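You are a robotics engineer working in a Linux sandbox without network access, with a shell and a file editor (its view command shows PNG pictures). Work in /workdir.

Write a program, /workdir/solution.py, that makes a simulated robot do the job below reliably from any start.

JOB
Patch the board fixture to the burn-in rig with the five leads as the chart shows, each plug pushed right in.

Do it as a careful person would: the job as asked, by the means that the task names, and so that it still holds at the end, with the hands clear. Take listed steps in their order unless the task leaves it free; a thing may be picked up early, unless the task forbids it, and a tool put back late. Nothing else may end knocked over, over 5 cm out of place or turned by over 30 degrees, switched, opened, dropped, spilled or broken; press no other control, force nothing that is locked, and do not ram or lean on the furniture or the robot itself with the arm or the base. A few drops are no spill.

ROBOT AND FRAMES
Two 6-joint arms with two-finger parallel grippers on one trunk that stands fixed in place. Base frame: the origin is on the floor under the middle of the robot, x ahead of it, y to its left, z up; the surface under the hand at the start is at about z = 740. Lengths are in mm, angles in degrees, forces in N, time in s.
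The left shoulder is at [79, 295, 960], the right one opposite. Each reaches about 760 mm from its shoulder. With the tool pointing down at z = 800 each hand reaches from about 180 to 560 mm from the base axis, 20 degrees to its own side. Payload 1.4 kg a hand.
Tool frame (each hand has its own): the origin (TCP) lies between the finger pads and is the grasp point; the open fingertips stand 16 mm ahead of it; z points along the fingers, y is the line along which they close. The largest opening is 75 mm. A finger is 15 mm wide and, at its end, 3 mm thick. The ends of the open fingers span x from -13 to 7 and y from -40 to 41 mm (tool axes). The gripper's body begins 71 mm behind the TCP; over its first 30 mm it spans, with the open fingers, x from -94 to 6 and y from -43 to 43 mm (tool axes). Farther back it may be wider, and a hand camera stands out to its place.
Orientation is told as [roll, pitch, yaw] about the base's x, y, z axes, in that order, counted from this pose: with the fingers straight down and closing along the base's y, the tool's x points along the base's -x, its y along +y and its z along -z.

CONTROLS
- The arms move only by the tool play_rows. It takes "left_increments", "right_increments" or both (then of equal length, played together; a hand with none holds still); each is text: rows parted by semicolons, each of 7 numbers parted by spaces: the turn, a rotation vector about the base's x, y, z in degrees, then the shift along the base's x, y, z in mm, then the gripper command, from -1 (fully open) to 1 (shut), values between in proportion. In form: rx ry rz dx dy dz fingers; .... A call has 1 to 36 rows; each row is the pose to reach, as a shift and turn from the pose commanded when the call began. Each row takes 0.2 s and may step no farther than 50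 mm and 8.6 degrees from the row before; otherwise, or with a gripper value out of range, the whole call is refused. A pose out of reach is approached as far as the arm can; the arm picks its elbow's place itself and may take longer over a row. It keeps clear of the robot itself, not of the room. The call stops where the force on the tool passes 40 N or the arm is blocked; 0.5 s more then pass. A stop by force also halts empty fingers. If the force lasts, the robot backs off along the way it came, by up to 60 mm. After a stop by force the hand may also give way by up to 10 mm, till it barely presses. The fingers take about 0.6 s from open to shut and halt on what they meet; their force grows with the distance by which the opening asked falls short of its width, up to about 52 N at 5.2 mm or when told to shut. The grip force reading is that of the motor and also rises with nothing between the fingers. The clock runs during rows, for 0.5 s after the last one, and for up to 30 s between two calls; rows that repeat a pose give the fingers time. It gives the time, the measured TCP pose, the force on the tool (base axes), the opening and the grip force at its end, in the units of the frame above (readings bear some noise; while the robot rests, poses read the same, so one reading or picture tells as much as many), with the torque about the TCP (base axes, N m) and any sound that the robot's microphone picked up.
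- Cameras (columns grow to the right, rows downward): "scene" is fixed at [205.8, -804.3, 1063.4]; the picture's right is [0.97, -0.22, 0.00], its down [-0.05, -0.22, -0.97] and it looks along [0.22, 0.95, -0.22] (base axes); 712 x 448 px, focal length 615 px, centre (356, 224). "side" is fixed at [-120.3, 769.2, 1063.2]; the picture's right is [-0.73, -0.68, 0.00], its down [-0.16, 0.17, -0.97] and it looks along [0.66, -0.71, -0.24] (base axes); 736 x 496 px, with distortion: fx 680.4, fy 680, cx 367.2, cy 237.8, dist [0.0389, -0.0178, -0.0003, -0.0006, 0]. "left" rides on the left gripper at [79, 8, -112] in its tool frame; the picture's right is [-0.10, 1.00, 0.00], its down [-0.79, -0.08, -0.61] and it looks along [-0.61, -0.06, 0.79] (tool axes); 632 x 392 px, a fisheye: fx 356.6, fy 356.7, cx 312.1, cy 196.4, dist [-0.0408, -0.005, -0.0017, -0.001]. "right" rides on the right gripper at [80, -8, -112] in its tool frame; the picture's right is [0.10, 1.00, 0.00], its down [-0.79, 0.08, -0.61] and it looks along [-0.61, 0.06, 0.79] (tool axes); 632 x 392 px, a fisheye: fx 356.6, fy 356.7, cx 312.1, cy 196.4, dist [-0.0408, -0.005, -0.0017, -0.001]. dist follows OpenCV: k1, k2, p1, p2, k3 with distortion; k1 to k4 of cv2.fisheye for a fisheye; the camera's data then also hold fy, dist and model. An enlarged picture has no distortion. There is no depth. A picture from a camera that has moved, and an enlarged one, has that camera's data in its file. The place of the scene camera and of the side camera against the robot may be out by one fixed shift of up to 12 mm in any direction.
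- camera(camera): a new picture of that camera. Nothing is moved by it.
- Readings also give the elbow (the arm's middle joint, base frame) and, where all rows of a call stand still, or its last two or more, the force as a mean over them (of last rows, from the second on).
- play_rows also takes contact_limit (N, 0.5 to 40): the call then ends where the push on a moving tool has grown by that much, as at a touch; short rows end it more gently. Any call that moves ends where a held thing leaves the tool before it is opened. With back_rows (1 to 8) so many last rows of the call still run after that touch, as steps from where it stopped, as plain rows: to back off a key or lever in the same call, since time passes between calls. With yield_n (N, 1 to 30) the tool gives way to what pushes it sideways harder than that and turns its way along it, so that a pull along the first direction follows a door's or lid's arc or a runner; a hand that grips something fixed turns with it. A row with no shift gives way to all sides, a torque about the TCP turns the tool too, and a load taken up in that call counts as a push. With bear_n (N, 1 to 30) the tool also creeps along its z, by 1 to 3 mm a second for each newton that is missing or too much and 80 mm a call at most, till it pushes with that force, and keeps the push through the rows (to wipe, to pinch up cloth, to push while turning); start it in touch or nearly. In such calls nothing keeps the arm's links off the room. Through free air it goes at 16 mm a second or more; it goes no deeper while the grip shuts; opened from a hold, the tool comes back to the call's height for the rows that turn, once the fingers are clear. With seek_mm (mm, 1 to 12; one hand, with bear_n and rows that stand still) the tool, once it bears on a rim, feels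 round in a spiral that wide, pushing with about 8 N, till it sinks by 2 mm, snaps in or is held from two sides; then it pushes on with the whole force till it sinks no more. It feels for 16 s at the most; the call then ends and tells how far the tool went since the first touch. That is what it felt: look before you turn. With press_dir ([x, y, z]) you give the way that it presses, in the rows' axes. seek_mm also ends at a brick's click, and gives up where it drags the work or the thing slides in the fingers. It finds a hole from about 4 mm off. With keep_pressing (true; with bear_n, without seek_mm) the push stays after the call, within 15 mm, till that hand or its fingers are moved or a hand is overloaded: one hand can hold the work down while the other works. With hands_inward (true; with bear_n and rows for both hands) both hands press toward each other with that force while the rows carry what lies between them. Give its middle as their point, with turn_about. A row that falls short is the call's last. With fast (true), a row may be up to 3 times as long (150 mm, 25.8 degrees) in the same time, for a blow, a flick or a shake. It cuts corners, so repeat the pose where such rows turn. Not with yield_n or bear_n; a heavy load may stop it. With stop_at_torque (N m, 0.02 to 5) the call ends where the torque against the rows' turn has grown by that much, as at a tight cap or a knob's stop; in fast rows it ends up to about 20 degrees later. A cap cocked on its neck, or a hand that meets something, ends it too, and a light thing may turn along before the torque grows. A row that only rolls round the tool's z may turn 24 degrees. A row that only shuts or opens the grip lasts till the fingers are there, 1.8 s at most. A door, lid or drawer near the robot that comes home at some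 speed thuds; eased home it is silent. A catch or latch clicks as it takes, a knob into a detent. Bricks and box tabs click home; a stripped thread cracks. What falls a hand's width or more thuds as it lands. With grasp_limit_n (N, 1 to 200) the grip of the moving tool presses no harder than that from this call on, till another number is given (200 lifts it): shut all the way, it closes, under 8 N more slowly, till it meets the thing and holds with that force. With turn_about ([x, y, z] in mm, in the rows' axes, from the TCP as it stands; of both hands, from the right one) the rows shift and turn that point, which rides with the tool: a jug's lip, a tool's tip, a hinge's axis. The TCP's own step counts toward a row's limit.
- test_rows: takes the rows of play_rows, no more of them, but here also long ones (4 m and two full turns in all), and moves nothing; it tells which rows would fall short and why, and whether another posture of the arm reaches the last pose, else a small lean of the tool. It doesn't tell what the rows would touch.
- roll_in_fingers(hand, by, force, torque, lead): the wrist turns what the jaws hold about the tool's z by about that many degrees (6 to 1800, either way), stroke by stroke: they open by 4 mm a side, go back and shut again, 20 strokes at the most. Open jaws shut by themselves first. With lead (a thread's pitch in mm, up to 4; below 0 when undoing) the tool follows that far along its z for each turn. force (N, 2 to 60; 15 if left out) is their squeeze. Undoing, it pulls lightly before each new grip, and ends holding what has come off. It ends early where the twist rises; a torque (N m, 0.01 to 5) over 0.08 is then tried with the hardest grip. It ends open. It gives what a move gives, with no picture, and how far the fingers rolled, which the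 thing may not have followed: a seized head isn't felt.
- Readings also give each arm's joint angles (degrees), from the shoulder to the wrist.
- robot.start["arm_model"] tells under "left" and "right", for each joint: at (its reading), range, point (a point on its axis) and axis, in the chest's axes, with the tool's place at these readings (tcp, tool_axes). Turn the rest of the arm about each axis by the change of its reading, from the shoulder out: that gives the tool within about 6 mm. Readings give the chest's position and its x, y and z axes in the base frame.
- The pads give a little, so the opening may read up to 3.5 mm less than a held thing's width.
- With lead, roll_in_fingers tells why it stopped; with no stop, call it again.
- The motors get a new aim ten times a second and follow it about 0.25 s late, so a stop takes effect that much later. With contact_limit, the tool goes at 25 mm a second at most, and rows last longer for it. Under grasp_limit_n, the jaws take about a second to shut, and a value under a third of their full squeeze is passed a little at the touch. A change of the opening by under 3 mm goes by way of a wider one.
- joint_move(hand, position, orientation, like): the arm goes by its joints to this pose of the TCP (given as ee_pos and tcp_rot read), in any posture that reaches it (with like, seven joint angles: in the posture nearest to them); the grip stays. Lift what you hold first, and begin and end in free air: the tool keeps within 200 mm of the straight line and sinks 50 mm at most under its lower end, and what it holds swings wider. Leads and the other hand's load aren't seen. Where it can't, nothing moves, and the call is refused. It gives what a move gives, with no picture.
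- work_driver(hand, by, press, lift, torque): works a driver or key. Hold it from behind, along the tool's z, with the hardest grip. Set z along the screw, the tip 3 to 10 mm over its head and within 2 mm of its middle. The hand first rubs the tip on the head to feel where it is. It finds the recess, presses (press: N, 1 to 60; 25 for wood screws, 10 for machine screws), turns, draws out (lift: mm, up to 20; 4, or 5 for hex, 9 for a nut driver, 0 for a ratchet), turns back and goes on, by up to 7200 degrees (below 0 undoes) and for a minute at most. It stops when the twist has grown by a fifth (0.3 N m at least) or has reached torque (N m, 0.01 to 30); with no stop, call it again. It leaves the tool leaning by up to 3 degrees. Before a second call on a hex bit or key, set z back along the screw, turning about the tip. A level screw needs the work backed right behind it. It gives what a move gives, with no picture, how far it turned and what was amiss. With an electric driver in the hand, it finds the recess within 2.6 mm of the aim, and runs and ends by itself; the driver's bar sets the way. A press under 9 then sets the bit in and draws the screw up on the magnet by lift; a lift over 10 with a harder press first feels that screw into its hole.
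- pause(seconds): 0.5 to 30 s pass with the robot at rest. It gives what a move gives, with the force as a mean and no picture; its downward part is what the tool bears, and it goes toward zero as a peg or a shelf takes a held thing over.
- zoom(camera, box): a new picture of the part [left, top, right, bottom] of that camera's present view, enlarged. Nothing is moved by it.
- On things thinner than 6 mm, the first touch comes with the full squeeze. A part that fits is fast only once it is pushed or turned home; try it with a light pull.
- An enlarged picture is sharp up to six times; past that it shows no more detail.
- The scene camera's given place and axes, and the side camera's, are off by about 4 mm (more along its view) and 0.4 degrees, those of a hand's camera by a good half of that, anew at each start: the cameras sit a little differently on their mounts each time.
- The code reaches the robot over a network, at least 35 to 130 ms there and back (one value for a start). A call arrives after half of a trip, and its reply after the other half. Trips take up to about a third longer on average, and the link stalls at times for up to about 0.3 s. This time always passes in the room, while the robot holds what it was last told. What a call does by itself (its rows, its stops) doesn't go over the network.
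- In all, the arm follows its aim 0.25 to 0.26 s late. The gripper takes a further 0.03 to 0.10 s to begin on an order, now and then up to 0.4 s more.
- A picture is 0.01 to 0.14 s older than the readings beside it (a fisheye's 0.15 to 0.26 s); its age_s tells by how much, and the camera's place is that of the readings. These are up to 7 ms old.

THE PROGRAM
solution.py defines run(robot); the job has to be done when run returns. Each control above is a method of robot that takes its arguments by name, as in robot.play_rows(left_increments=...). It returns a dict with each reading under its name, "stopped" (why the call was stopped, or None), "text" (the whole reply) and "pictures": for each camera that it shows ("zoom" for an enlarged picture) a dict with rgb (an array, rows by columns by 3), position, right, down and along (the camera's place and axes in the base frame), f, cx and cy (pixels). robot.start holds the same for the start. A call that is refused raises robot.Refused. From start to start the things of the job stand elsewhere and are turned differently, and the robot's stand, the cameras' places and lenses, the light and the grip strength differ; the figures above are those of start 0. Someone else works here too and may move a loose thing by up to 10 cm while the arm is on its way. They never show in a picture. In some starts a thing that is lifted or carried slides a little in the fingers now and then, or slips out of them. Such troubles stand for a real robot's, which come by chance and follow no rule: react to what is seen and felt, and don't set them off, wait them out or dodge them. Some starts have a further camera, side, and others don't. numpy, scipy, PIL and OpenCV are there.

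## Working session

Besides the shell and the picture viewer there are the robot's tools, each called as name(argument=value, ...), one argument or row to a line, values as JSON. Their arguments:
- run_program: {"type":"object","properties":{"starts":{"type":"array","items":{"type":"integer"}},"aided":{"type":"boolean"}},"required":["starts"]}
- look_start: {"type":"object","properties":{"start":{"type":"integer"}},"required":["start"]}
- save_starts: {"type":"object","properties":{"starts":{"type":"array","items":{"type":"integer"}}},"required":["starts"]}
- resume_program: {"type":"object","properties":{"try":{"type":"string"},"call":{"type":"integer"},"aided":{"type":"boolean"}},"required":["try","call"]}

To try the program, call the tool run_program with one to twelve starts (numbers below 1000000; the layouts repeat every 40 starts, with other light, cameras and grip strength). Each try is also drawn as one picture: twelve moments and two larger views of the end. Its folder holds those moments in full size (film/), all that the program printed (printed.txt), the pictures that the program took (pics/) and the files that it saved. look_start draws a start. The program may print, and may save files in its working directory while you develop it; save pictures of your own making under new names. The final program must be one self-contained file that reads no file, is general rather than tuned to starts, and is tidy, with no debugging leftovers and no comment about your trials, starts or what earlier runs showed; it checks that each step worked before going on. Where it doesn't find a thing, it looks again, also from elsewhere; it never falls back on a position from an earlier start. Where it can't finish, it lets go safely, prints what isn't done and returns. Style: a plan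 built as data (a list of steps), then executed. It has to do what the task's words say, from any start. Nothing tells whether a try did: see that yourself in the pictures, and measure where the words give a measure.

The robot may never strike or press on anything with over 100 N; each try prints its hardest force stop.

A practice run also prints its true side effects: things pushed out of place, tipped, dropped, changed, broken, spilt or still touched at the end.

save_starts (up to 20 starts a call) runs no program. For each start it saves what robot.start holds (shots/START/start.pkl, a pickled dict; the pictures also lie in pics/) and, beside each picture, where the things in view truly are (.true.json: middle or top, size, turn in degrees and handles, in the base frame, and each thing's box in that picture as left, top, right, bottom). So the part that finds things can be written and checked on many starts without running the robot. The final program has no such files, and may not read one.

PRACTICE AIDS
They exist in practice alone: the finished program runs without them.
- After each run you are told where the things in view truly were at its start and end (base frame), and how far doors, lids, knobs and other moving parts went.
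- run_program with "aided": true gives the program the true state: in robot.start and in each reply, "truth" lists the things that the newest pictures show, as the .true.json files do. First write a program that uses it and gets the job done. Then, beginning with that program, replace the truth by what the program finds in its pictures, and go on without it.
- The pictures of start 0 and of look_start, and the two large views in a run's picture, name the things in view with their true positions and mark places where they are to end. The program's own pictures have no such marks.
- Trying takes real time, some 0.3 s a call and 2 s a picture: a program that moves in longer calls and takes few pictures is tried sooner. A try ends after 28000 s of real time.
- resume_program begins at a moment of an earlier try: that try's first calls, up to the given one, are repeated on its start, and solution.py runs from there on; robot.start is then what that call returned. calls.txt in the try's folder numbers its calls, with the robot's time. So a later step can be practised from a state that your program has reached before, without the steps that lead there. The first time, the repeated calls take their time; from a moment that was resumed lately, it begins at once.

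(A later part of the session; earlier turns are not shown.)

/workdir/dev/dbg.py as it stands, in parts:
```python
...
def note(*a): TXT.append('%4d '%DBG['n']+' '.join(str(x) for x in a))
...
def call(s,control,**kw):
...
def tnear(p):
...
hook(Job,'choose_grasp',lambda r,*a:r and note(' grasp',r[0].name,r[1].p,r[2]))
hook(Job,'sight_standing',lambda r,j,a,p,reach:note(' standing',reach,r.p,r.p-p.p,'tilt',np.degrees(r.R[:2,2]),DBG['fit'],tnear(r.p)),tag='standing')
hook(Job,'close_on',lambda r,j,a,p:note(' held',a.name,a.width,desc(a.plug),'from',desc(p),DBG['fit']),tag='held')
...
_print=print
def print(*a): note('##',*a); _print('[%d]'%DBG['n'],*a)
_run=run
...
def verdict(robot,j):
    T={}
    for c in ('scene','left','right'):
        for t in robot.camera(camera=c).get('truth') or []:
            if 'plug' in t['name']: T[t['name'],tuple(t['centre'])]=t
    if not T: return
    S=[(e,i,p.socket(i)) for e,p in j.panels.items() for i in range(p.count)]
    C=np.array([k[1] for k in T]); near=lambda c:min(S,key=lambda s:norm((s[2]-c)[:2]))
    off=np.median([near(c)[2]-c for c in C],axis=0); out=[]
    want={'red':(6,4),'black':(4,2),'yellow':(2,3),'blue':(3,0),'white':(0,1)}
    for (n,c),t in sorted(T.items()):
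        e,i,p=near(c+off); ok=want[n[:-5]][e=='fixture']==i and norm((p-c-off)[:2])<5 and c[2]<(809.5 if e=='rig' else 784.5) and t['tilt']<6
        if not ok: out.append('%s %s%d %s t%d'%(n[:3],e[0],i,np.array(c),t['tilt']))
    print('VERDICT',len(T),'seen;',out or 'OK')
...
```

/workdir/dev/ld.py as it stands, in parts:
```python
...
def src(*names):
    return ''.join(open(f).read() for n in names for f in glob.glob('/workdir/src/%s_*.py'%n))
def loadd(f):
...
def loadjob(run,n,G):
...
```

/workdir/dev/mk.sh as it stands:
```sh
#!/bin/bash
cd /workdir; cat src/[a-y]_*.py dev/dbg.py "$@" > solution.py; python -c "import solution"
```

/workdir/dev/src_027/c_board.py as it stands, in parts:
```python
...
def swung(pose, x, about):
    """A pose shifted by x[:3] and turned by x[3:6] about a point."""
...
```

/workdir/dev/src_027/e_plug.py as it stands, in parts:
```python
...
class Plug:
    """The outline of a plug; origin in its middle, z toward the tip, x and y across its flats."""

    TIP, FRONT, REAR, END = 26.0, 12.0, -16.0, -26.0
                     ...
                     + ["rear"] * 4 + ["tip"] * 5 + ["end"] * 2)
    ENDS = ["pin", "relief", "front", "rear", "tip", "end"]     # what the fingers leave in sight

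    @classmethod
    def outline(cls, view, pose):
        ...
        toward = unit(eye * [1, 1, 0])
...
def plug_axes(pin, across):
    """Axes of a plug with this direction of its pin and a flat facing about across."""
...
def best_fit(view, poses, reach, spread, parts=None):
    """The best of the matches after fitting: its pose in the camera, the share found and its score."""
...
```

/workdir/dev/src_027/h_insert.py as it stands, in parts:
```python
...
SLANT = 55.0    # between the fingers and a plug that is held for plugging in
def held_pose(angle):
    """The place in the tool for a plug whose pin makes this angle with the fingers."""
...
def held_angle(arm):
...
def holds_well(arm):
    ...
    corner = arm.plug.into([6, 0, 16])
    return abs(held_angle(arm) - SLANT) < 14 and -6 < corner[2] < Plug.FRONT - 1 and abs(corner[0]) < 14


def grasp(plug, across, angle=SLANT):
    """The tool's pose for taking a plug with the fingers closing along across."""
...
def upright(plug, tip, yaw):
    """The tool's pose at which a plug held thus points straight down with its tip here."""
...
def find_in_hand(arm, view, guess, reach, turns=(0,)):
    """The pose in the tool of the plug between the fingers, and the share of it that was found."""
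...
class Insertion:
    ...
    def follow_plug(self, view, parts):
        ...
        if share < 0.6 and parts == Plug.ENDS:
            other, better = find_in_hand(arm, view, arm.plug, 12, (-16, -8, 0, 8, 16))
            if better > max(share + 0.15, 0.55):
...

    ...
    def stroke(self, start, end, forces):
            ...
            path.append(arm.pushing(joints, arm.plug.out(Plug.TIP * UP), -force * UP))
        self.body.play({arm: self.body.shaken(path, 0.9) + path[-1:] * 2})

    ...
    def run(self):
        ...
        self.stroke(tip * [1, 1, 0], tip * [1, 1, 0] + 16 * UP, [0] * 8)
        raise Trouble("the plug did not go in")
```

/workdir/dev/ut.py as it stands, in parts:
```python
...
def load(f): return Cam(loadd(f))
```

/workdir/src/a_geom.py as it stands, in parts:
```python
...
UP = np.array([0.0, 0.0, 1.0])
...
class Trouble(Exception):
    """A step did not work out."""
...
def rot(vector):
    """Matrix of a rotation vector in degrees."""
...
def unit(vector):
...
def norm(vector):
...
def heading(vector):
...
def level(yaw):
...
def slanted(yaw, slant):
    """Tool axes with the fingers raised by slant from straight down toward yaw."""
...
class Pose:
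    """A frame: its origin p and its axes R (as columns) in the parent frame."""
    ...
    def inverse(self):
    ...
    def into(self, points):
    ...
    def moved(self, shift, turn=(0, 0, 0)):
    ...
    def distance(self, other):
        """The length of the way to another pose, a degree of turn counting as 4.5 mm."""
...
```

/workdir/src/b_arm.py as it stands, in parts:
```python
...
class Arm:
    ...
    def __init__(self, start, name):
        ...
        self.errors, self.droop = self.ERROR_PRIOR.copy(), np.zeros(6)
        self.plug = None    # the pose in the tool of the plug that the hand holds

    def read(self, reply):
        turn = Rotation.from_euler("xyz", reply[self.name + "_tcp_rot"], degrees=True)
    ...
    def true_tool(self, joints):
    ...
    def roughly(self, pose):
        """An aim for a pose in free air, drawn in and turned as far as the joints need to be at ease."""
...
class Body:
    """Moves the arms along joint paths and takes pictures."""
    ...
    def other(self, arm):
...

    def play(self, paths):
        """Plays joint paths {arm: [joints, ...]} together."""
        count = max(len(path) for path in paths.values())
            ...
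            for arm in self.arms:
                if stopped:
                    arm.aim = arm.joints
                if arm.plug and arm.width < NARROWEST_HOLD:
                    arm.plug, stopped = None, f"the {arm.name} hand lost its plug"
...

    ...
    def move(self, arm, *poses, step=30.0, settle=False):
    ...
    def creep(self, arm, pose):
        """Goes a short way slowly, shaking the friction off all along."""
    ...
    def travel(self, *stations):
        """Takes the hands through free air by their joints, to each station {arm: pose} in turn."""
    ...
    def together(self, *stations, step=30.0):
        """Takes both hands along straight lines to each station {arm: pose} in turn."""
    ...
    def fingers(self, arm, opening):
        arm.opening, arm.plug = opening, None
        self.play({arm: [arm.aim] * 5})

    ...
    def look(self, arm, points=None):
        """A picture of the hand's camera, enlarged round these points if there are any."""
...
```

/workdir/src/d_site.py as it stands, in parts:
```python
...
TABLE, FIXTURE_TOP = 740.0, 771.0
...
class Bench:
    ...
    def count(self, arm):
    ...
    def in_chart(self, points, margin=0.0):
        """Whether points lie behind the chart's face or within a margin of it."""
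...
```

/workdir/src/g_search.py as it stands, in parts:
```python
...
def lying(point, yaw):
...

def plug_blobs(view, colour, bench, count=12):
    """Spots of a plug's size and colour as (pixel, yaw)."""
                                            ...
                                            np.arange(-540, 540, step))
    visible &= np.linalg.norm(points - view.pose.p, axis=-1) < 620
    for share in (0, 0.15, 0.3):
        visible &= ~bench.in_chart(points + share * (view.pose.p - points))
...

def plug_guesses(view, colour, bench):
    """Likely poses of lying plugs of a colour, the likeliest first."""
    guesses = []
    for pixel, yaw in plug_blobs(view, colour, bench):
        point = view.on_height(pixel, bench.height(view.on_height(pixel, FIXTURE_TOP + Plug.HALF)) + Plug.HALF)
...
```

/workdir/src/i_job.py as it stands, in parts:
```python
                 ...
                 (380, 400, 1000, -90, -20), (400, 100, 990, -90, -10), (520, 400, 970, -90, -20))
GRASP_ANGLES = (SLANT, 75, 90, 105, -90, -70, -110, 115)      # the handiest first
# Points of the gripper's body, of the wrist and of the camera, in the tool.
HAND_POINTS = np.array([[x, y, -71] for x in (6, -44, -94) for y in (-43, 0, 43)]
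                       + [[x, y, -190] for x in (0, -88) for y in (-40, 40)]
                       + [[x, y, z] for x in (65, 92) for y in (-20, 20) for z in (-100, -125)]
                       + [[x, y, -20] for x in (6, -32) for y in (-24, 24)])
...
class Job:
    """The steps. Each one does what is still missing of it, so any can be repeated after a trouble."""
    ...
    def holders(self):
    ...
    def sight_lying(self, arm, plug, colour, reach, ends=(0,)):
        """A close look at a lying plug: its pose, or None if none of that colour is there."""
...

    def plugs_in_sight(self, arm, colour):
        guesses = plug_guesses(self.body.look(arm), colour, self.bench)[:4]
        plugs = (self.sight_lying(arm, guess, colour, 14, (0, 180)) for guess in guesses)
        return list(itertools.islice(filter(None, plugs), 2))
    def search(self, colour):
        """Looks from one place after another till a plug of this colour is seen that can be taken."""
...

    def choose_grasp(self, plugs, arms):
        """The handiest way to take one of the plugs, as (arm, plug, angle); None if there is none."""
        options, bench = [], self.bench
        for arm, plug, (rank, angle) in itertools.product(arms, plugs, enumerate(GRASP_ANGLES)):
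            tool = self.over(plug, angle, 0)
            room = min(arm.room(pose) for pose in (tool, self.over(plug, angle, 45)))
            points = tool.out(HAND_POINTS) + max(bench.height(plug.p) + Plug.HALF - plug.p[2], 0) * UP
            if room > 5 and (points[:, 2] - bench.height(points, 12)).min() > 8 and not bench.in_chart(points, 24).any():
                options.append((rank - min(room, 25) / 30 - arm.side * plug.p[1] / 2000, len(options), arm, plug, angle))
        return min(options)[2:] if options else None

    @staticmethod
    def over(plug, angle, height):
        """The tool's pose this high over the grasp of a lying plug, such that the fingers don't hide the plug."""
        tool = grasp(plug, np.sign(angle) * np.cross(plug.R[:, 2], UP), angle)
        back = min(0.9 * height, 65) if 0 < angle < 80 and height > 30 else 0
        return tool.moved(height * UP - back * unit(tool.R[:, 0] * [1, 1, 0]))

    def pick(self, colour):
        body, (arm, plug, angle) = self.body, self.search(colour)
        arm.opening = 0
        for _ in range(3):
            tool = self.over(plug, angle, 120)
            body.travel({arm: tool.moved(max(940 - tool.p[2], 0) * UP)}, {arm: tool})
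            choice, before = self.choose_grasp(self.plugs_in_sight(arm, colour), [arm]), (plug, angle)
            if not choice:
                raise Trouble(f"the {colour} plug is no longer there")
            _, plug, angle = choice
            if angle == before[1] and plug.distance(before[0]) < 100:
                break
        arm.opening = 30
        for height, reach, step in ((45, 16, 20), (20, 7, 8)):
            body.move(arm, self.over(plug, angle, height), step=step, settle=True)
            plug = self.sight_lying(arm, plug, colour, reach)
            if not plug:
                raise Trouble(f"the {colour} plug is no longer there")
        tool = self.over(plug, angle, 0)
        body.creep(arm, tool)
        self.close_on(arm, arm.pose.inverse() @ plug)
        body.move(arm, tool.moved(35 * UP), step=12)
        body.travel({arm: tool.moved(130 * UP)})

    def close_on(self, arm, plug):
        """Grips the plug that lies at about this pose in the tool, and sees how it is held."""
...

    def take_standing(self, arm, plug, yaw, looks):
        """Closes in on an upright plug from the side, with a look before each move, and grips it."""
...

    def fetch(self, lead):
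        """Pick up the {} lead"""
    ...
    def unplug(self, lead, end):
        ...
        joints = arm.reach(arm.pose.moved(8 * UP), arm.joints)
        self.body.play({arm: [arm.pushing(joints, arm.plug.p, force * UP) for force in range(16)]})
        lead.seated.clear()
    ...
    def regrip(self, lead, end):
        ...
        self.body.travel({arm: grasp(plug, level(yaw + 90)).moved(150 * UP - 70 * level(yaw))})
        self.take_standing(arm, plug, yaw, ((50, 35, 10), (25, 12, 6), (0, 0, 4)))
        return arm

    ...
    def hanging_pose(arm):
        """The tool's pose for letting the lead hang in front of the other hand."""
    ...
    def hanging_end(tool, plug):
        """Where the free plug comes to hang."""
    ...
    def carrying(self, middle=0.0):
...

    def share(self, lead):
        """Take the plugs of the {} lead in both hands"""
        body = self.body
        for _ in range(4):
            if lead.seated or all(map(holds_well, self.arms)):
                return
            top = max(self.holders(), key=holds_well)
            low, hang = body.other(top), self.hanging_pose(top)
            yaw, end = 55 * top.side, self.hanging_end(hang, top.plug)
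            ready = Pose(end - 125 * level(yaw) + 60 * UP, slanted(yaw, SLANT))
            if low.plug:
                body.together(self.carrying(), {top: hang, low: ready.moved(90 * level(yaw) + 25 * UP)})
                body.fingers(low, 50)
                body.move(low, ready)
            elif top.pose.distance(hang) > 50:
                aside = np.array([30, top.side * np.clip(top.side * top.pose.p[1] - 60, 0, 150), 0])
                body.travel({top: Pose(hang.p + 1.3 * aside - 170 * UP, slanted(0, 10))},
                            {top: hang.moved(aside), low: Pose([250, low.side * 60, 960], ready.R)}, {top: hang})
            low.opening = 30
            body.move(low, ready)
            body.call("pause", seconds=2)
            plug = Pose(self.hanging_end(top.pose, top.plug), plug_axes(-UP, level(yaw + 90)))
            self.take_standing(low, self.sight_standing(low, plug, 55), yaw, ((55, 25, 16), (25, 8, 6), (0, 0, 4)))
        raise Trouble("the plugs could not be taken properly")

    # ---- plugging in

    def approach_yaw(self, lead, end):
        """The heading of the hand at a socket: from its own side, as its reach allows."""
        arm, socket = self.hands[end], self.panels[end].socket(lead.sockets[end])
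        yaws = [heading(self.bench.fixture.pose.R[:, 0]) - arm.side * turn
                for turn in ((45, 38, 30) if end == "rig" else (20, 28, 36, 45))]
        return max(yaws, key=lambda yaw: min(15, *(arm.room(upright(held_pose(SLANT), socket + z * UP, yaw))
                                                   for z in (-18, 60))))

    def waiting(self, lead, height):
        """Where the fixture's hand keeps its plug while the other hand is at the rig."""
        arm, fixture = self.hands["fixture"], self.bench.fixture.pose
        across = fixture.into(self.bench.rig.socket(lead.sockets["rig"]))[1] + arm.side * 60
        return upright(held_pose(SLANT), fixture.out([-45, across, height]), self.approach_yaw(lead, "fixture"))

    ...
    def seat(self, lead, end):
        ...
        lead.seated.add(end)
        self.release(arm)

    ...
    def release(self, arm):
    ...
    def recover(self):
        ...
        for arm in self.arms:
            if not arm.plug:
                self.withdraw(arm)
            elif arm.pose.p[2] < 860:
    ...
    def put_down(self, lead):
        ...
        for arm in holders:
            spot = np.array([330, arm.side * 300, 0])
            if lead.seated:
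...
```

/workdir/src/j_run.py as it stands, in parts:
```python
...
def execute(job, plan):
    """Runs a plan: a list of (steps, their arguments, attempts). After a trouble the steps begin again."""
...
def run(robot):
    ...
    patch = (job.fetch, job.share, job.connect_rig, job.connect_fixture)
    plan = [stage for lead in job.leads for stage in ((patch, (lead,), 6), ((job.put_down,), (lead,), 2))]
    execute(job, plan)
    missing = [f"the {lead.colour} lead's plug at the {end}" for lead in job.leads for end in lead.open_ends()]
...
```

View /workdir/pics/m.png

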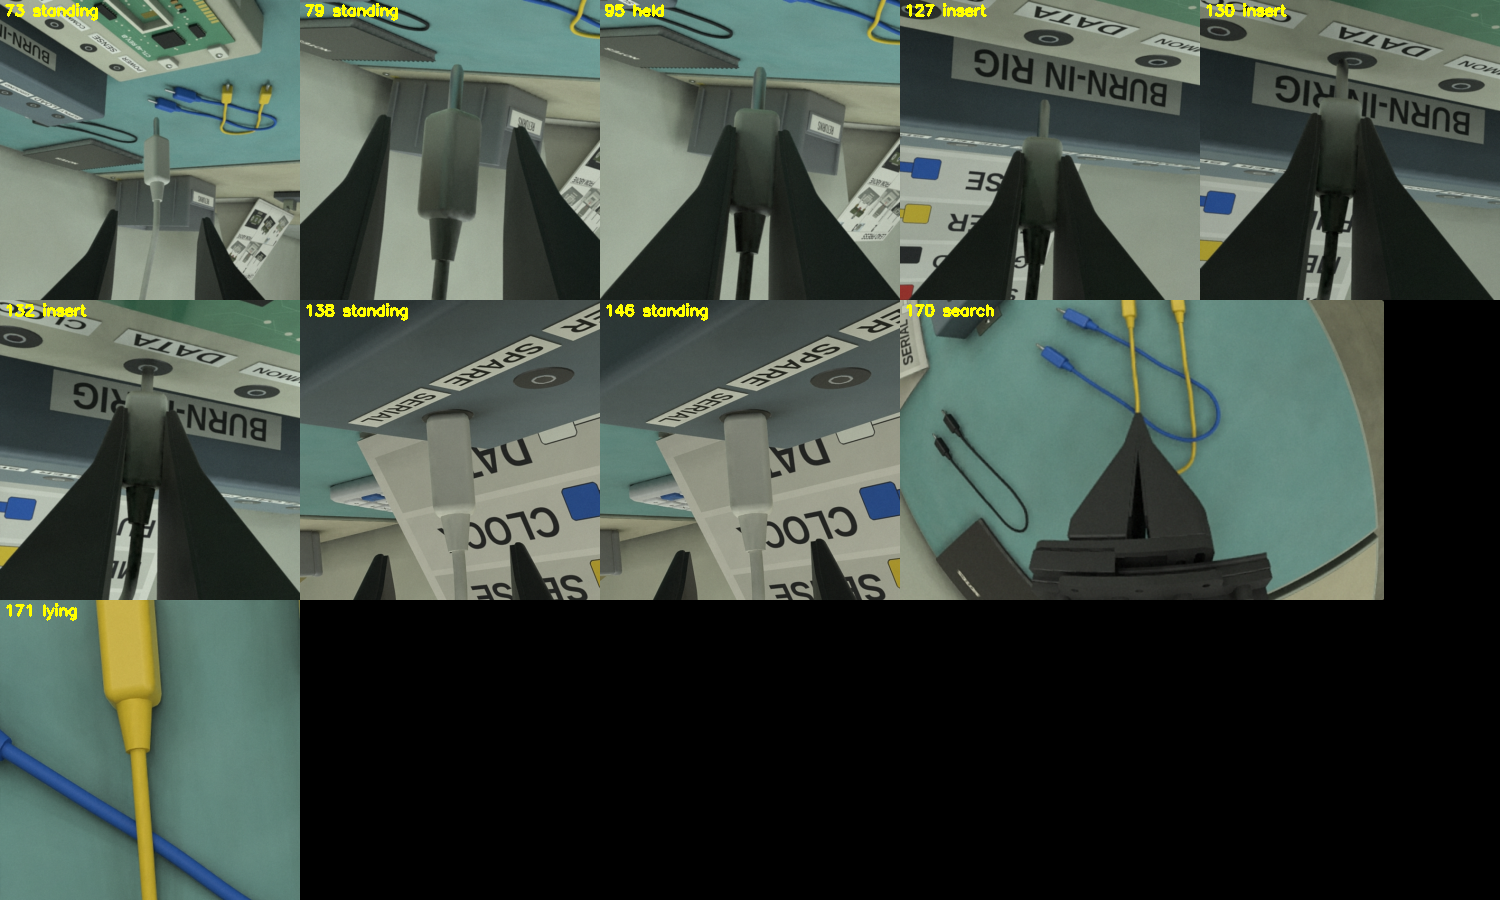

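```bash
cd /workdir/runs; awk '$1>=500 && $1<=566' 029_start14/notes.txt | grep -v 'RECOVER\|FETCH\|None None' | cut -c1-140; awk '$1>=125 && $1<=385' 029_start1/notes.txt | grep -v 'RECOVER\|FETCH' | cut -c1-130 | awk '!(/None None/ && ($1>165 && $1<330))' | awk '$1<170 || $1>325'; cd ../dev; python v2.py 029_start14 532,536,538,540,542,546,552 7 220
```

```text
 500  lying 16 [552.6 269.4 736.3] -109 sh0.62 sc0.71 T:bla [-8.6 -0.4  9.7] t90
 502  lying 7 [552.4 268.3 738. ] -109 sh0.59 sc0.61 T:bla [-8.4  0.7  8. ] t90
 505  held left 11.0 [-0.  -0.5 15.9] a90 s0 r0 from [-0.  -1.  14.7] a90 s-0 r0 sh0.44 sc0.58
 507 SHARE black
 512  standing 55 [367.1  59.1 878.2] [-4.9  8.6  7.2] tilt [-0.4  0.3] sh0.96 sc0.79 T:bla [-11.1   1.9  -1.2] t3
 514  standing 16 [366.   61.6 877.3] [-1.2  2.5 -0.9] tilt [-0.5  0.3] sh0.73 sc0.82 T:bla [-10.   -0.6  -0.3] t3
 516  standing 6 [363.8  58.3 878.4] [-2.2 -3.2  1. ] tilt [-0.6  0.4] sh0.75 sc0.80 T:bla [-7.8  2.7 -1.4] t3
 518  standing 4 [363.6  58.5 878.5] [-0.2  0.1  0.1] tilt [-0.5  0.3] sh0.73 sc0.80 T:bla [-7.6  2.5 -1.5] t3
 520  held right 11.1 [ 0.1  0.1 13.8] a55 s-0 r1 from [-0.3  0.2 14.2] a55 s0 r-0 sh0.71 sc0.72
 526  standing 55 [352.  -53.5 895.2] [ 0.3  7.1 10.3] tilt [4.3 2.8] sh0.67 sc0.72 T:bla [-15.   14.5   0.8] t16
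 528  standing 16 [343.1 -48.9 897.1] [-8.9  4.6  1.9] tilt [4.2 2.7] sh0.70 sc0.73 T:bla [-8.1  7.9 -1.1] t16
 530  standing 6 [341.9 -47.2 897.6] [-1.2  1.7  0.6] tilt [4.  2.5] sh0.65 sc0.66 T:bla [-6.9  6.2 -1.6] t15
 532  standing 4 [339.6 -48.7 897.9] [-2.3 -1.4  0.3] tilt [3.9 2.5] sh0.63 sc0.77 T:bla [-4.6  4.7 -1.9] t16
 534  held left 11.1 [ 0.1  0.2 11.6] a55 s1 r-1 from [-3.1 -2.  13.5] a55 s-0 r-23 sh0.60 sc0.68
 534 CONNECT_RIG black
 537   tip [ 1.  -1.6 17.5] tr0.76 ps0.73 [ 0.1  0.2 11.5] a55 s1 r-1 F [-0.2 -0.1  0.1] T:blu [ -7.7 -28.9  -0.1] t0
 539   tip [-2.7  0.9 -1.1] tr0.73 ps0.75 [-0.1  0.1 11.8] a55 s1 r-1 F [-0.6 -0.1  1.8] T:bla [-8.7  9.1 12.9] t12
 541   tip [ 3.4  2.5 -1.1] tr0.70 ps0.69 [-0.1  0.1 11.9] a55 s1 r-2 F [-2.4 -1.6  1.1] T:bla [-3.7  6.1 12.9] t13
 543   tip [ 1.6  1.8 -1.3] tr0.69 ps0.85 [ 0.2  0.2 11.4] a55 s1 r-2 F [2.3 0.6 0.1] T:bla [-5.7  7.1 12.9] t14
 545   tip [ 5.6 -0.4 -1. ] tr0.70 ps0.84 [ 0.3  0.2 11.3] a55 s1 r-2 F [-1.4  1.   1.2] T:bla [-3.7  2.1 12.9] t13
 547   tip [ 0.8 -3.  -1.2] tr0.67 ps0.84 [-0.   0.2 11.8] a55 s1 r-2 F [2.5 0.8 1.2] T:bla [-9.7  4.1 12.9] t14
 549   tip [ 8.8  0.6 -1. ] tr0.72 ps0.89 [ 0.1  0.2 11.5] a55 s1 r-2 F [-2.  -0.8  1.1] T:bla [-0.7  1.1 12.9] t13
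 551   tip [-0.7  0.4 -1. ] tr0.69 ps0.78 [ 0.3  0.2 11.3] a55 s1 r-2 F [1.8 0.7 0.3] T:bla [-7.7  7.1 12.9] t14
 553   tip [ 8.9  1.2 -1. ] tr0.73 ps0.82 [ 0.1  0.2 11.6] a55 s1 r-2 F [-1.  -0.9  0.6] T:bla [ 0.3  1.1 12.9] t13
 555   tip [-2.  -2.2 -1.3] tr0.62 ps0.75 [ 0.   0.2 11.7] a55 s1 r-2 F [2.4 0.5 1. ] T:bla [-10.7   7.1  12.9] t14
 557   tip [ 9.6  1.  -1.1] tr0.71 ps0.89 [ 0.1  0.2 11.6] a55 s1 r-2 F [-1.4  0.4  1.2] T:bla [ 0.3  1.1 12.9] t13
 558 ## Plug the black lead into the rig: the plug did not go in
 560 SHARE black
 560 CONNECT_RIG black
 563   tip [ 2.1  0.3 16.8] tr0.71 ps0.75 [ 0.1  0.2 11.5] a55 s1 r-2 F [ 1.2  0.9 -0.9] T:blu [ -7.7 -28.9  -0.1] t0
 565   tip [-2.9 -0.  -1.3] tr0.72 ps0.75 [ 0.1  0.2 11.7] a55 s1 r-2 F [-1.5 -0.5  2.1] T:bla [-9.7  9.1 12.9] t12
 128  lying 14 None None sh0.28 sc0.49 T:yel [-26.8  93.1   0.5] t90
 129  lying 14 [578.8 152.3 742.6] -95 sh0.70 sc0.78 T:bla [-10.8 -20.3   3.4] t90
 130  lying 14 None None sh0.27 sc0.54 T:red [ 12.8 -54.4  38.3] t1
 131  lying 14 [621.3 148.4 745.6] -95 sh0.62 sc0.78 T:bla [ -9.3 -21.4   0.4] t90
 136  lying 14 [624.1 148.5 736.4] -95 sh0.65 sc0.69 T:bla [-12.1 -21.5   9.6] t90
 137  lying 14 [576.6 153.6 741.9] -95 sh0.73 sc0.71 T:bla [ -8.6 -21.6   4.1] t90
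 137  grasp left [576.6 153.6 741.9] 75
 140  lying 14 None None sh0.32 sc0.39 T:blu [ 106.6 -380.1   -1.4] t90
 141  lying 14 None None sh0.29 sc0.20 T:yel [  78.1 -382.9    0.1] t90
 142  lying 14 None None sh0.25 sc0.23 T:yel [  -8.4 -387.7    1.3] t90
 143  lying 14 None None sh0.35 sc0.33 T:yel [ 27.9 -27.7  -0.6] t90
 143 ## Pick up the black lead: the black plug is no longer there
 146  lying 14 [579.  152.5 743.2] -95 sh0.75 sc0.78 T:bla [-11.  -20.5   2.8] t90
 147  lying 14 None None sh0.28 sc0.50 T:yel [-13.5  98.3  -0.4] t90
 148  lying 14 None None sh0.27 sc0.51 T:red [ 12.  -53.1  39.4] t1
 149  lying 14 None None sh0.28 sc0.47 T:yel [-12.8  99.3  -0.4] t90
 154  lying 14 [577.6 153.1 740.4] -95 sh0.76 sc0.71 T:bla [ -9.6 -21.1   5.6] t90
 155  lying 14 None None sh0.41 sc0.56 T:bla [ -5.3 -39.    1.8] t90
 156  lying 14 None None sh0.15 sc0.29 T:bla [ -8.3 -88.5   0.9] t90
 156  grasp left [577.6 153.1 740.4] 75
 159  lying 14 [620.4 150.5 737. ] -95 sh0.86 sc0.75 T:bla [ -8.4 -23.5   9. ] t90
 160  lying 14 None None sh0.25 sc0.12 T:yel [  51.7 -385.7    0.8] t90
 161  lying 14 None None sh0.28 sc0.18 T:yel [  79.  -383.3    1.1] t90
 162  lying 14 None None sh0.32 sc0.24 T:yel [ -13.1 -388.1   -1.6] t90
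 162 ## Pick up the black lead: the black plug is no longer there
 165  lying 14 None None sh0.22 sc0.52 T:red [ 11.5 -48.9  37.4] t1
 167  lying 14 [578.9 152.4 743.6] -95 sh0.66 sc0.78 T:bla [-10.9 -20.4   2.4] t90
 168  lying 14 [632.  150.1 730.8] -96 sh0.75 sc0.78 T:bla [-20.  -23.1  15.2] t90
 327  lying 14 [576.9 156.5 738.3] -94 sh0.61 sc0.66 T:bla [ -8.9 -24.5   7.7] t90
 327  grasp left [576.9 156.5 738.3] 75
 329  lying 16 [574.4 156.5 739.9] -94 sh0.87 sc0.80 T:bla [ -6.4 -24.5   6.1] t90
 331  lying 7 [574.8 156.2 739.3] -94 sh0.65 sc0.71 T:bla [ -6.8 -24.2   6.7] t90
 334  held left 10.8 [-0.5 -0.4 16.2] a75 s-0 r-1 from [-1.4 -0.2 15.9] a74 s-0 r-0 sh0.56 sc0.60
 336 SHARE black
 341  standing 55 [355.7  50.9 879. ] [-3.1  0.4  5.1] tilt [ 0.4 -0.2] sh0.91 sc0.79 T:bla [-12.7 -16.9  -0. ] t1
 343  standing 16 [355.6  53.2 878.8] [-0.2  2.3 -0.3] tilt [ 0.4 -0.2] sh0.85 sc0.81 T:bla [-12.6 -19.2   0.2] t1
 345  standing 6 [354.2  50.5 879.1] [-1.3 -2.7  0.4] tilt [ 0.3 -0.2] sh0.80 sc0.78 T:bla [-11.2 -16.5  -0.1] t1
 347  standing 4 [352.7  50.  879. ] [-1.5 -0.5 -0.1] tilt [ 0.2 -0.1] sh0.86 sc0.80 T:bla [ -9.7 -16.   -0. ] t1
 349  held right 11.2 [ 0.5  0.3 14.3] a55 s0 r-2 from [ 1.1  2.2 13.8] a55 s0 r0 sh0.73 sc0.68
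 355  standing 55 [358.3 -57.8 893.2] [ 4.2 -0.6  4.7] tilt [8.3 5.7] sh0.82 sc0.61 T:bla [-23.3  -2.2   0.8] t20
 357  standing 16 [351.7 -51.3 896. ] [-6.6  6.5  2.8] tilt [7.8 5.2] sh0.63 sc0.68 T:bla [-17.7  -9.7  -1. ] t20
 359  standing 6 [349.6 -48.4 896.3] [-2.1  2.9  0.3] tilt [7.9 5.1] sh0.52 sc0.69 T:bla [-15.6 -12.6  -1.3] t20
 361  standing 4 [350.  -54.2 900.2] [ 0.4 -5.9  3.9] tilt [7.2 4.6] sh0.67 sc0.46 T:bla [-11.  -17.8  -1.2] t20
 363 ## Take the plugs of the black lead in both hands: the fingers missed the plug
 376  lying 14 [522.3 173.7 743.5] -72 sh0.72 sc0.83 T:blu [ -9.3 -18.7   2.5] t90
 377  lying 14 [481.1 162.4 739.6] -75 sh0.84 sc0.79 T:blu [-10.1 -18.4   6.4] t90
 377  grasp left [481.1 162.4 739.6] 55.0
 380  lying 14 [478.3 165.7 741.2] -75 sh0.81 sc0.77 T:blu [ -7.3 -21.7   4.8] t90
 381  lying 14 [521.  176.8 739.9] -72 sh0.80 sc0.69 T:blu [ -8.  -21.8   6.1] t90
 381  grasp left [478.3 165.7 741.2] 55.0
 383  lying 16 [476.8 164.8 743.1] -75 sh0.84 sc0.76 T:blu [ -5.8 -20.8   2.9] t90
 385  lying 7 [476.7 165.3 743.3] -75 sh0.82 sc0.78 T:blu [ -5.7 -21.3   2.7] t90
```

View /workdir/pics/m.png

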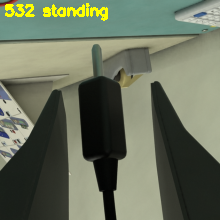

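```bash
cd /workdir/dev; cat > y3.py <<'E'
from ld import *
import collections
exec(src(*'abcdefghi'))
class R: start=pickle.load(open('../shots/0/start.pkl','rb'))
body=Body(R); 
for s in range(30):
    T={}
    for f in glob.glob('../shots/%d/pics/*.true.json'%s):
        for t in json.load(open(f))['things']: T[t['name'],tuple(t['centre'])]=t
    out=[]
    for c in ('red','white','yellow','blue','black'):
        L=[t for (n,_),t in T.items() if n==c+' lead']; P=[np.array(k[1]) for k in T if k[0]==c+' plug']
        if not L or not P: out.append(c[:3]+':?'); continue
        opts=[]
        for p in P:
            k=min(np.array(L[0]['corners']),key=lambda q:norm(q-p)); pl=lying(p,heading(p-k)); arm=body.arms[int(p[1]<0)]
            for lean in (0,8,-8,16,-16,24,-24,32,-32):
                for ang in GRASP_ANGLES:
                    t=Job.over(pl,ang,0); t=swung(t,np.r_[0,0,0,lean*pl.R[:,2]],pl.p)
                    room=min(arm.room(t),arm.room(t.moved(45*UP)))
                    if room>7 and t.out(HAND_POINTS)[:,2].min()>748: opts.append((abs(lean),ang,int(room)))
        d=[o for o in opts if o[1]==55]; 
        best=min(d) if d else None; any_=min(opts) if opts else None
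        if not(best and best[0]==0): out.append('%s%s direct%s any%s'%(c[:3],min(P,key=lambda p:p[0])[:2].astype(int),best,any_))
    print(s,'; '.join(out))
a=body.arms[1]
for yaw in (0,10,20,30,55,80,95,110):
    print(yaw,[round(a.room(Pose(np.array([360,y,888])-125*level(yaw)+60*UP,slanted(yaw,SLANT)))) for y in (55,-55)],[round(a.room(Pose(np.array([360,55,888]),slanted(yaw,s)))) for s in (30,40,55,70,80)])
E
python y3.py
```

```text
0 red[ 288 -132] directNone any(0, -110, 26); whi[ 491 -132] directNone any(0, -90, 11); bla[497 317] direct(16, 55.0, 11) any(0, -110, 13)
1 yel[308 134] direct(16, 55.0, 7) any(0, -110, 26)
2 
3 whi[ 517 -176] direct(8, 55.0, 8) any(0, -110, 23); bla[673 282] direct(16, 55.0, 16) any(16, 55.0, 16)
4 bla[509 364] direct(8, 55.0, 16) any(0, -110, 28)
5 bla[501 275] direct(8, 55.0, 14) any(0, -110, 24)
6 bla[553 121] directNone any(0, -70, 18)
7 
8 bla[606 278] directNone any(0, 115, 22)
9 
10 red[ 389 -148] directNone any(0, -110, 10)
11 bla[489 314] direct(8, 55.0, 18) any(0, -110, 25)
12 
13 
14 whi[ 630 -207] directNone any(8, -70, 14); bla[544 269] direct(16, 55.0, 15) any(0, -110, 23)
15 whi[ 501 -339] direct(16, 55.0, 8) any(0, -110, 12); yel[335  96] directNone any(0, -110, 16)
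16 
17 bla[545 255] direct(16, 55.0, 10) any(0, -110, 22)
18 bla[545 265] direct(16, 55.0, 20) any(0, -110, 19)
19 
20 bla[517 282] direct(8, 55.0, 19) any(0, -110, 25)
21 whi[ 537 -291] directNone any(0, -110, 11)
22 whi[ 481 -252] direct(8, 55.0, 10) any(0, -110, 17)
23 whi[ 486 -311] direct(8, 55.0, 15) any(0, -110, 23); yel[366  85] directNone any(0, -110, 8)
24 whi[ 528 -243] direct(8, 55.0, 15) any(0, -110, 22)
25 
26 red[303 -36] directNone any(0, -110, 9); whi[415 -59] directNone any(0, -90, 24)
27 
28 whi[ 588 -168] direct(16, 55.0, 17) any(8, -110, 11)
29 
0 [34, 36] [43, 54, 42, 29, 22]
10 [39, 36] [49, 60, 49, 39, 33]
20 [46, 28] [53, 66, 57, 44, 28]
30 [38, 23] [57, 70, 53, 40, 23]
55 [32, 25] [59, 68, 50, 37, 20]
80 [46, 35] [53, 66, 57, 44, 28]
95 [36, 22] [46, 57, 45, 33, 27]
110 [18, -2] [36, 44, 36, 21, 12]
```

```bash
cd /workdir; cat > dev/ed.py <<'E'
def sub(f,a,b):
    import glob
    f,=glob.glob('/workdir/src/%s_*.py'%f) if len(f)==1 else ['/workdir/'+f]
    s=open(f).read(); assert s.count(a)==1,(f,s.count(a),a); open(f,'w').write(s.replace(a,b))
def between(f,a,b,new):
    import glob
    f,=glob.glob('/workdir/src/%s_*.py'%f) if len(f)==1 else ['/workdir/'+f]
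    s=open(f).read(); assert s.count(a)==1,(f,s.count(a),a); i=s.index(a); j=s.index(b,i+1) if b else len(s); open(f,'w').write(s[:i]+new+s[j:])
E
cd dev; python - <<'E'
from ed import *
sub('b','''    def play(self, paths):
        """Plays joint paths {arm: [joints, ...]} together."""''','''    def play(self, paths, pressing=False):
        """Plays joint paths {arm: [joints, ...]} together; an arm that is pressing may end up blocked."""''')
sub('b','''            if stopped:
                raise Trouble(stopped)
''','''            if stopped and pressing and "blocked" in stopped:
                return
            if stopped:
                raise Trouble(stopped)
''')
sub('b','''that the hand holds
''','''that the hand holds
        self.misses = 0     # how often it has failed to go in with this grip
''')
sub('b','arm.opening, arm.plug = opening, None','arm.opening, arm.plug, arm.misses = opening, None, 0')
sub('e','''leave in sight
''','''leave in sight
    ABOVE_PANEL = ["relief", "side", "front", "rear", "end"]
''')
sub('g','def plug_blobs(view, colour, bench, count=12):','def plug_blobs(view, colour, bench, near, count=12):')
sub('g','''    visible &= np.linalg.norm(points - view.pose.p, axis=-1) < 620
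''','''    centre, radius = (view.pose.p, 620) if near is None else (near, 150)
    visible &= np.linalg.norm(points - centre, axis=-1) < radius
''')
sub('g','def plug_guesses(view, colour, bench):','def plug_guesses(view, colour, bench, near=None):')
sub('g','plug_blobs(view, colour, bench):','plug_blobs(view, colour, bench, near):')
sub('h','''    if not arm.plug:
        return False''','''    if not arm.plug or arm.misses > 1:
        return False''')
sub('h','abs(held_angle(arm) - SLANT) < 14','-15 < held_angle(arm) - SLANT < 9')
sub('h','''find_in_hand(arm, view, arm.plug, 12, (-16, -8, 0, 8, 16))''','''find_in_hand(arm, view, arm.plug, 12, SLANT - held_angle(arm) + np.arange(-12, 7, 6))''')
sub('h','''path[-1:] * 2})''','''path[-1:] * 2}, pressing=True)''')
sub('h','''        raise Trouble("the plug did not go in")''','''        self.arm.misses += 1
        raise Trouble("the plug did not go in")''')
sub('i','''GRASP_ANGLES = (SLANT, 75, 90, 105, -90, -70, -110, 115)      # the handiest first
''','''# Ways to take a lying plug, with their costs: the pin's angle to the fingers and the hand's lean to the side.
GRIPS = {(angle, lean): cost + (lean / 14) ** 2 for lean in range(-24, 25, 8)
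         for angle, cost in ((SLANT, 0), (75, 2), (90, 2.2), (105, 2.6), (-90, 3), (-70, 3.4), (-110, 3.4))}
''')
between('i','    def plugs_in_sight','        plugs = (','''    def plugs_in_sight(self, arm, colour, near=None):
        guesses = plug_guesses(self.body.look(arm), colour, self.bench, near)[:5]
''')
between('i','    def choose_grasp','    def close_on','''    def choose_grasp(self, plugs, arms):
        """The handiest way to take one of the plugs, as (arm, plug, grip); None if there is none."""
        options, bench = [], self.bench
        for arm, plug, (grip, cost) in itertools.product(arms, plugs, GRIPS.items()):
            tool = self.over(plug, grip, 0)
            points = tool.out(HAND_POINTS) + (max(bench.height(plug.p) + Plug.HALF, plug.p[2] - 6) - plug.p[2]) * UP
            if (points[:, 2] - bench.height(points, 12)).min() > 8 and not bench.in_chart(points, 24).any():
                room = min(arm.room(tool), arm.room(self.over(plug, grip, 45)))
                if room > 6:
                    options.append((cost - min(room, 18) / 12 - arm.side * plug.p[1] / 2000, len(options), arm, plug, grip))
        return min(options)[2:] if options else None

    @staticmethod
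    def over(plug, grip, height):
        """The tool's pose this high over the grasp of a lying plug, such that the fingers don't hide the plug."""
        (angle, lean), pin = grip, plug.R[:, 2]
        up = rot(lean * pin) @ UP
        back = min(0.9 * height, 55) if 0 < angle < 80 and height > 30 else 0
        return grasp(plug, np.sign(angle) * np.cross(pin, up), angle).moved(height * up - back * pin)

    def hover(self, arm, plug, grip):
        """Takes the hand high over a grasp, keeping the plug in view where the wrist cannot turn so far."""
        tool = self.over(plug, grip, 120)
        seen = tool.into(plug.p)
        for _ in range(4):
            axes = arm.true_tool(arm.roughly(tool) + arm.droop).R
            tool = Pose(plug.p - axes @ seen, axes)
        self.body.travel({arm: tool.moved(max(940 - tool.p[2], 0) * UP)}, {arm: tool})

    def pick(self, colour):
        body, (arm, plug, grip) = self.body, self.search(colour)
        arm.opening = 0
        for _ in range(3):
            self.hover(arm, plug, grip)
            before = self.over(plug, grip, 0)
            choice = self.choose_grasp(self.plugs_in_sight(arm, colour, plug.p), [arm])
            if not choice:
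                raise Trouble(f"the {colour} plug is no longer there")
            _, plug, grip = choice
            if before.distance(self.over(plug, grip, 0)) < 100:
                break
        arm.opening = 30
        body.move(arm, self.over(plug, grip, 45), step=20, settle=True, eased=True)
        for height, reach in ((20, 16), (0, 7)):
            plug = self.sight_lying(arm, plug, colour, reach)
            if not plug:
                raise Trouble(f"the {colour} plug is no longer there")
            if height:
                body.move(arm, self.over(plug, grip, height), step=8, settle=True)
        body.creep(arm, self.over(plug, grip, 0))
        self.close_on(arm, arm.pose.inverse() @ plug)
        body.move(arm, self.over(plug, grip, 30), step=12)
        body.travel({arm: self.over(plug, grip, 30).moved(100 * UP)})

''')
sub('i','''        body.move(arm, self.over(plug, grip, 45), step=20, settle=True, eased=True)
        for height, reach in ((20, 16), (0, 7)):
            plug = self.sight_lying(arm, plug, colour, reach)
            if not plug:
                raise Trouble(f"the {colour} plug is no longer there")
            if height:
                body.move(arm, self.over(plug, grip, height), step=8, settle=True)
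''','''        body.travel({arm: self.over(plug, grip, 75)})
        for height, reach, step in ((45, 16, 15), (20, 7, 8)):
            body.move(arm, self.over(plug, grip, height), step=step, settle=True)
            plug = self.sight_lying(arm, plug, colour, reach)
            if not plug:
                raise Trouble(f"the {colour} plug is no longer there")
''')
between('i','    def take_standing','    def fetch','''    def take_standing(self, arm, plug, yaw, looks, parts=None):
        """Closes in on an upright plug from the side, with a look before each move, and grips it."""
        for back, above, reach in looks:
            tool = grasp(plug, level(yaw + 90))
            self.body.move(arm, tool.moved(above * UP - back * level(yaw)), step=15, settle=True)
            plug = self.sight_standing(arm, plug, reach, 4, parts)[0]
        self.close_on(arm, arm.pose.inverse() @ plug)

    def sight_standing(self, arm, plug, reach, tilt, parts=None):
        """A close look at an upright plug: its pose, and the normal of the plane of sight that holds its axis."""
        view = self.body.look(arm, plug.out(np.outer([-32 - reach, 32 + reach], UP)))
        guess = view.pose.inverse() @ plug
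        ahead = unit(np.cross(guess.R[:, 2], np.cross(guess.p, guess.R[:, 2])))
        poses = [Pose(guess.p + depth * unit(guess.p), rot(turn * ahead) @ guess.R @ rot([0, 0, roll]))
                 for depth in np.linspace(-0.7, 0.7, 3 + 2 * (reach // 25)) * reach
                 for turn in range(-tilt, tilt + 1, 4) for roll in (0, 30, 60)]
        pose, share, score = best_fit(view, poses, reach, (5, 5, 5, 1.5, 1.5, 10), parts)
        if share < 0.4 or score < 0.45:
            raise Trouble("the plug is not where it should be")
        pose, normal = view.pose @ pose, view.pose.R @ unit(np.cross(pose.p, pose.R[:, 2]))
        return Pose(pose.p, plug_axes(plug.R[:, 2] - (plug.R[:, 2] @ normal) * normal, pose.R[:, 1])), normal

''')
sub('i','''for force in range(16)]})''','''for force in range(16)]}, pressing=True)''')
sub('i','''(0, 0, 4)))
        return arm''','''(0, 0, 4)), Plug.ABOVE_PANEL)
        return arm''')
between('i','    def share','    # ---- plugging in','''    def share(self, lead):
        """Take the plugs of the {} lead in both hands"""
        for _ in range(4):
            if lead.seated or all(map(holds_well, self.arms)):
                return
            top = max(self.holders(), key=holds_well)
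            self.hang(top)
            self.take_hanging(top)
        raise Trouble("the plugs could not be taken properly")

    @staticmethod
    def facing(point, yaw):
        """The tool's pose for a look at a hanging plug."""
        return Pose(point - 125 * level(yaw) + 60 * UP, slanted(yaw, SLANT))

    def hang(self, top):
        """Lets the lead hang from this hand alone, with the other one near its free plug."""
        body, low, hang = self.body, self.body.other(top), self.hanging_pose(top)
        end, yaw = self.hanging_end(hang, top.plug), 55 * top.side
        if low.plug:
            body.together(self.carrying(), {top: hang, low: upright(held_pose(SLANT), end + 25 * UP, yaw)})
            body.fingers(low, 50)
            body.move(low, self.facing(end, yaw))
        elif top.pose.distance(hang) > 50:
            aside = np.array([30, top.side * np.clip(top.side * top.pose.p[1] - 60, 0, 150), 0])
            body.travel({top: Pose(hang.p + 1.3 * aside - 170 * UP, slanted(0, 10))},
                        {top: hang.moved(aside), low: self.facing(end, 95 * top.side).moved([-30, -top.side * 70, 30])},
                        {top: hang})

    def take_hanging(self, top):
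        """Takes the free plug. It may hang aslant, which two looks from different sides tell."""
        low, yaw, normals = self.body.other(top), 55 * top.side, []
        plug = Pose(self.hanging_end(top.pose, top.plug), plug_axes(-UP, level(yaw + 90)))
        low.opening = 30
        for side_view, reach in ((95, 55), (50, 28)):
            self.body.travel({low: self.facing(plug.p, side_view * top.side)})
            self.body.call("pause", seconds=1.5)
            plug, normal = self.sight_standing(low, plug, reach, 28)
            normals.append(normal)
        pin = np.cross(*normals)
        plug = Pose(plug.p, plug_axes(-np.sign(pin[2]) * pin, plug.R[:, 1]))
        self.take_standing(low, plug, yaw, ((55, 25, 16), (25, 8, 6), (0, 0, 4)))

''')
between('i','            spot = np.array([330','            self.release(arm)','''            spot = self.bench.fixture.pose.out([-40, 0, 0]) if lead.seated else np.array([360, arm.side * 280, TABLE])
            low = upright(held_pose(SLANT), spot + 12 * UP, -20 * arm.side)
            self.body.travel({arm: low.moved((80 if lead.seated else 330) * UP)})
            self.body.move(arm, low, step=15)
''')
sub('j','''    plan = [stage for lead in job.leads for stage in ((patch, (lead,), 6), ((job.put_down,), (lead,), 2))]
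    execute(job, plan)''','''    plan = [stage for lead in job.leads for stage in ((patch, (lead,), 7), ((job.put_down,), (lead,), 2))]
    execute(job, plan)''')
sub('dev/dbg.py',"lambda r,j,a,p,reach:note(' standing',reach,r.p,r.p-p.p,'tilt',np.degrees(r.R[:2,2]),DBG['fit'],tnear(r.p))","lambda r,j,a,p,reach,*x:note(' standing',reach,r[0].p,r[0].p-p.p,'tilt',np.degrees(r[0].R[:2,2]),DBG['fit'],tnear(r[0].p))")
sub('dev/dbg.py',"c[2]<(809.5 if e=='rig' else 784.5)","c[2]<(809.5 if e=='rig' else 784.5) and c[2]>780")
sub('dev/dbg.py',"norm((p-c-off)[:2])<5","norm((p-c-off)[:2])<8")
sub('dev/dbg.py',"def print(*a): note('##',*a); _print('[%d]'%DBG['n'],*a)","def print(*a): note('##',*a); _print('[%d]'%DBG['n'],' '.join(map(str,a))[:130])")
E
cd ..; dev/mk.sh; cd dev; python - <<'E'
from ld import *
import time
exec(src(*'abcdefghi'))
j=loadjob('029_start3',230,globals()); t=time.process_time()
P=[lying([721.9,304.8,745.9],-73),lying([680.5,291.5,744],-75)]
c=j.choose_grasp(P,j.arms); print(c[0].name,c[1].p,c[2],time.process_time()-t)
j=loadjob('029_start14',36,globals()) if 0 else j
print(j.choose_grasp([lying([641.5,-217,735],58)],j.arms))
E
```

```text
left [680.5 291.5 744. ] (75, 24) 2.3842250459999996
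(<__main__.Arm object at 0x7f48e8b53ed0>, <__main__.Pose object at 0x7f48e8053830>, (-70, -8))
```

```bash
cd /workdir; (nohup bash -c 'for i in $(seq 1 40); do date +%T; top -bn1 | sed -n 8,12p | cut -c1-90; sleep 60; done' > /tmp/top.log 2>&1 &) ; sleep 1
```

```text
(no output)
```

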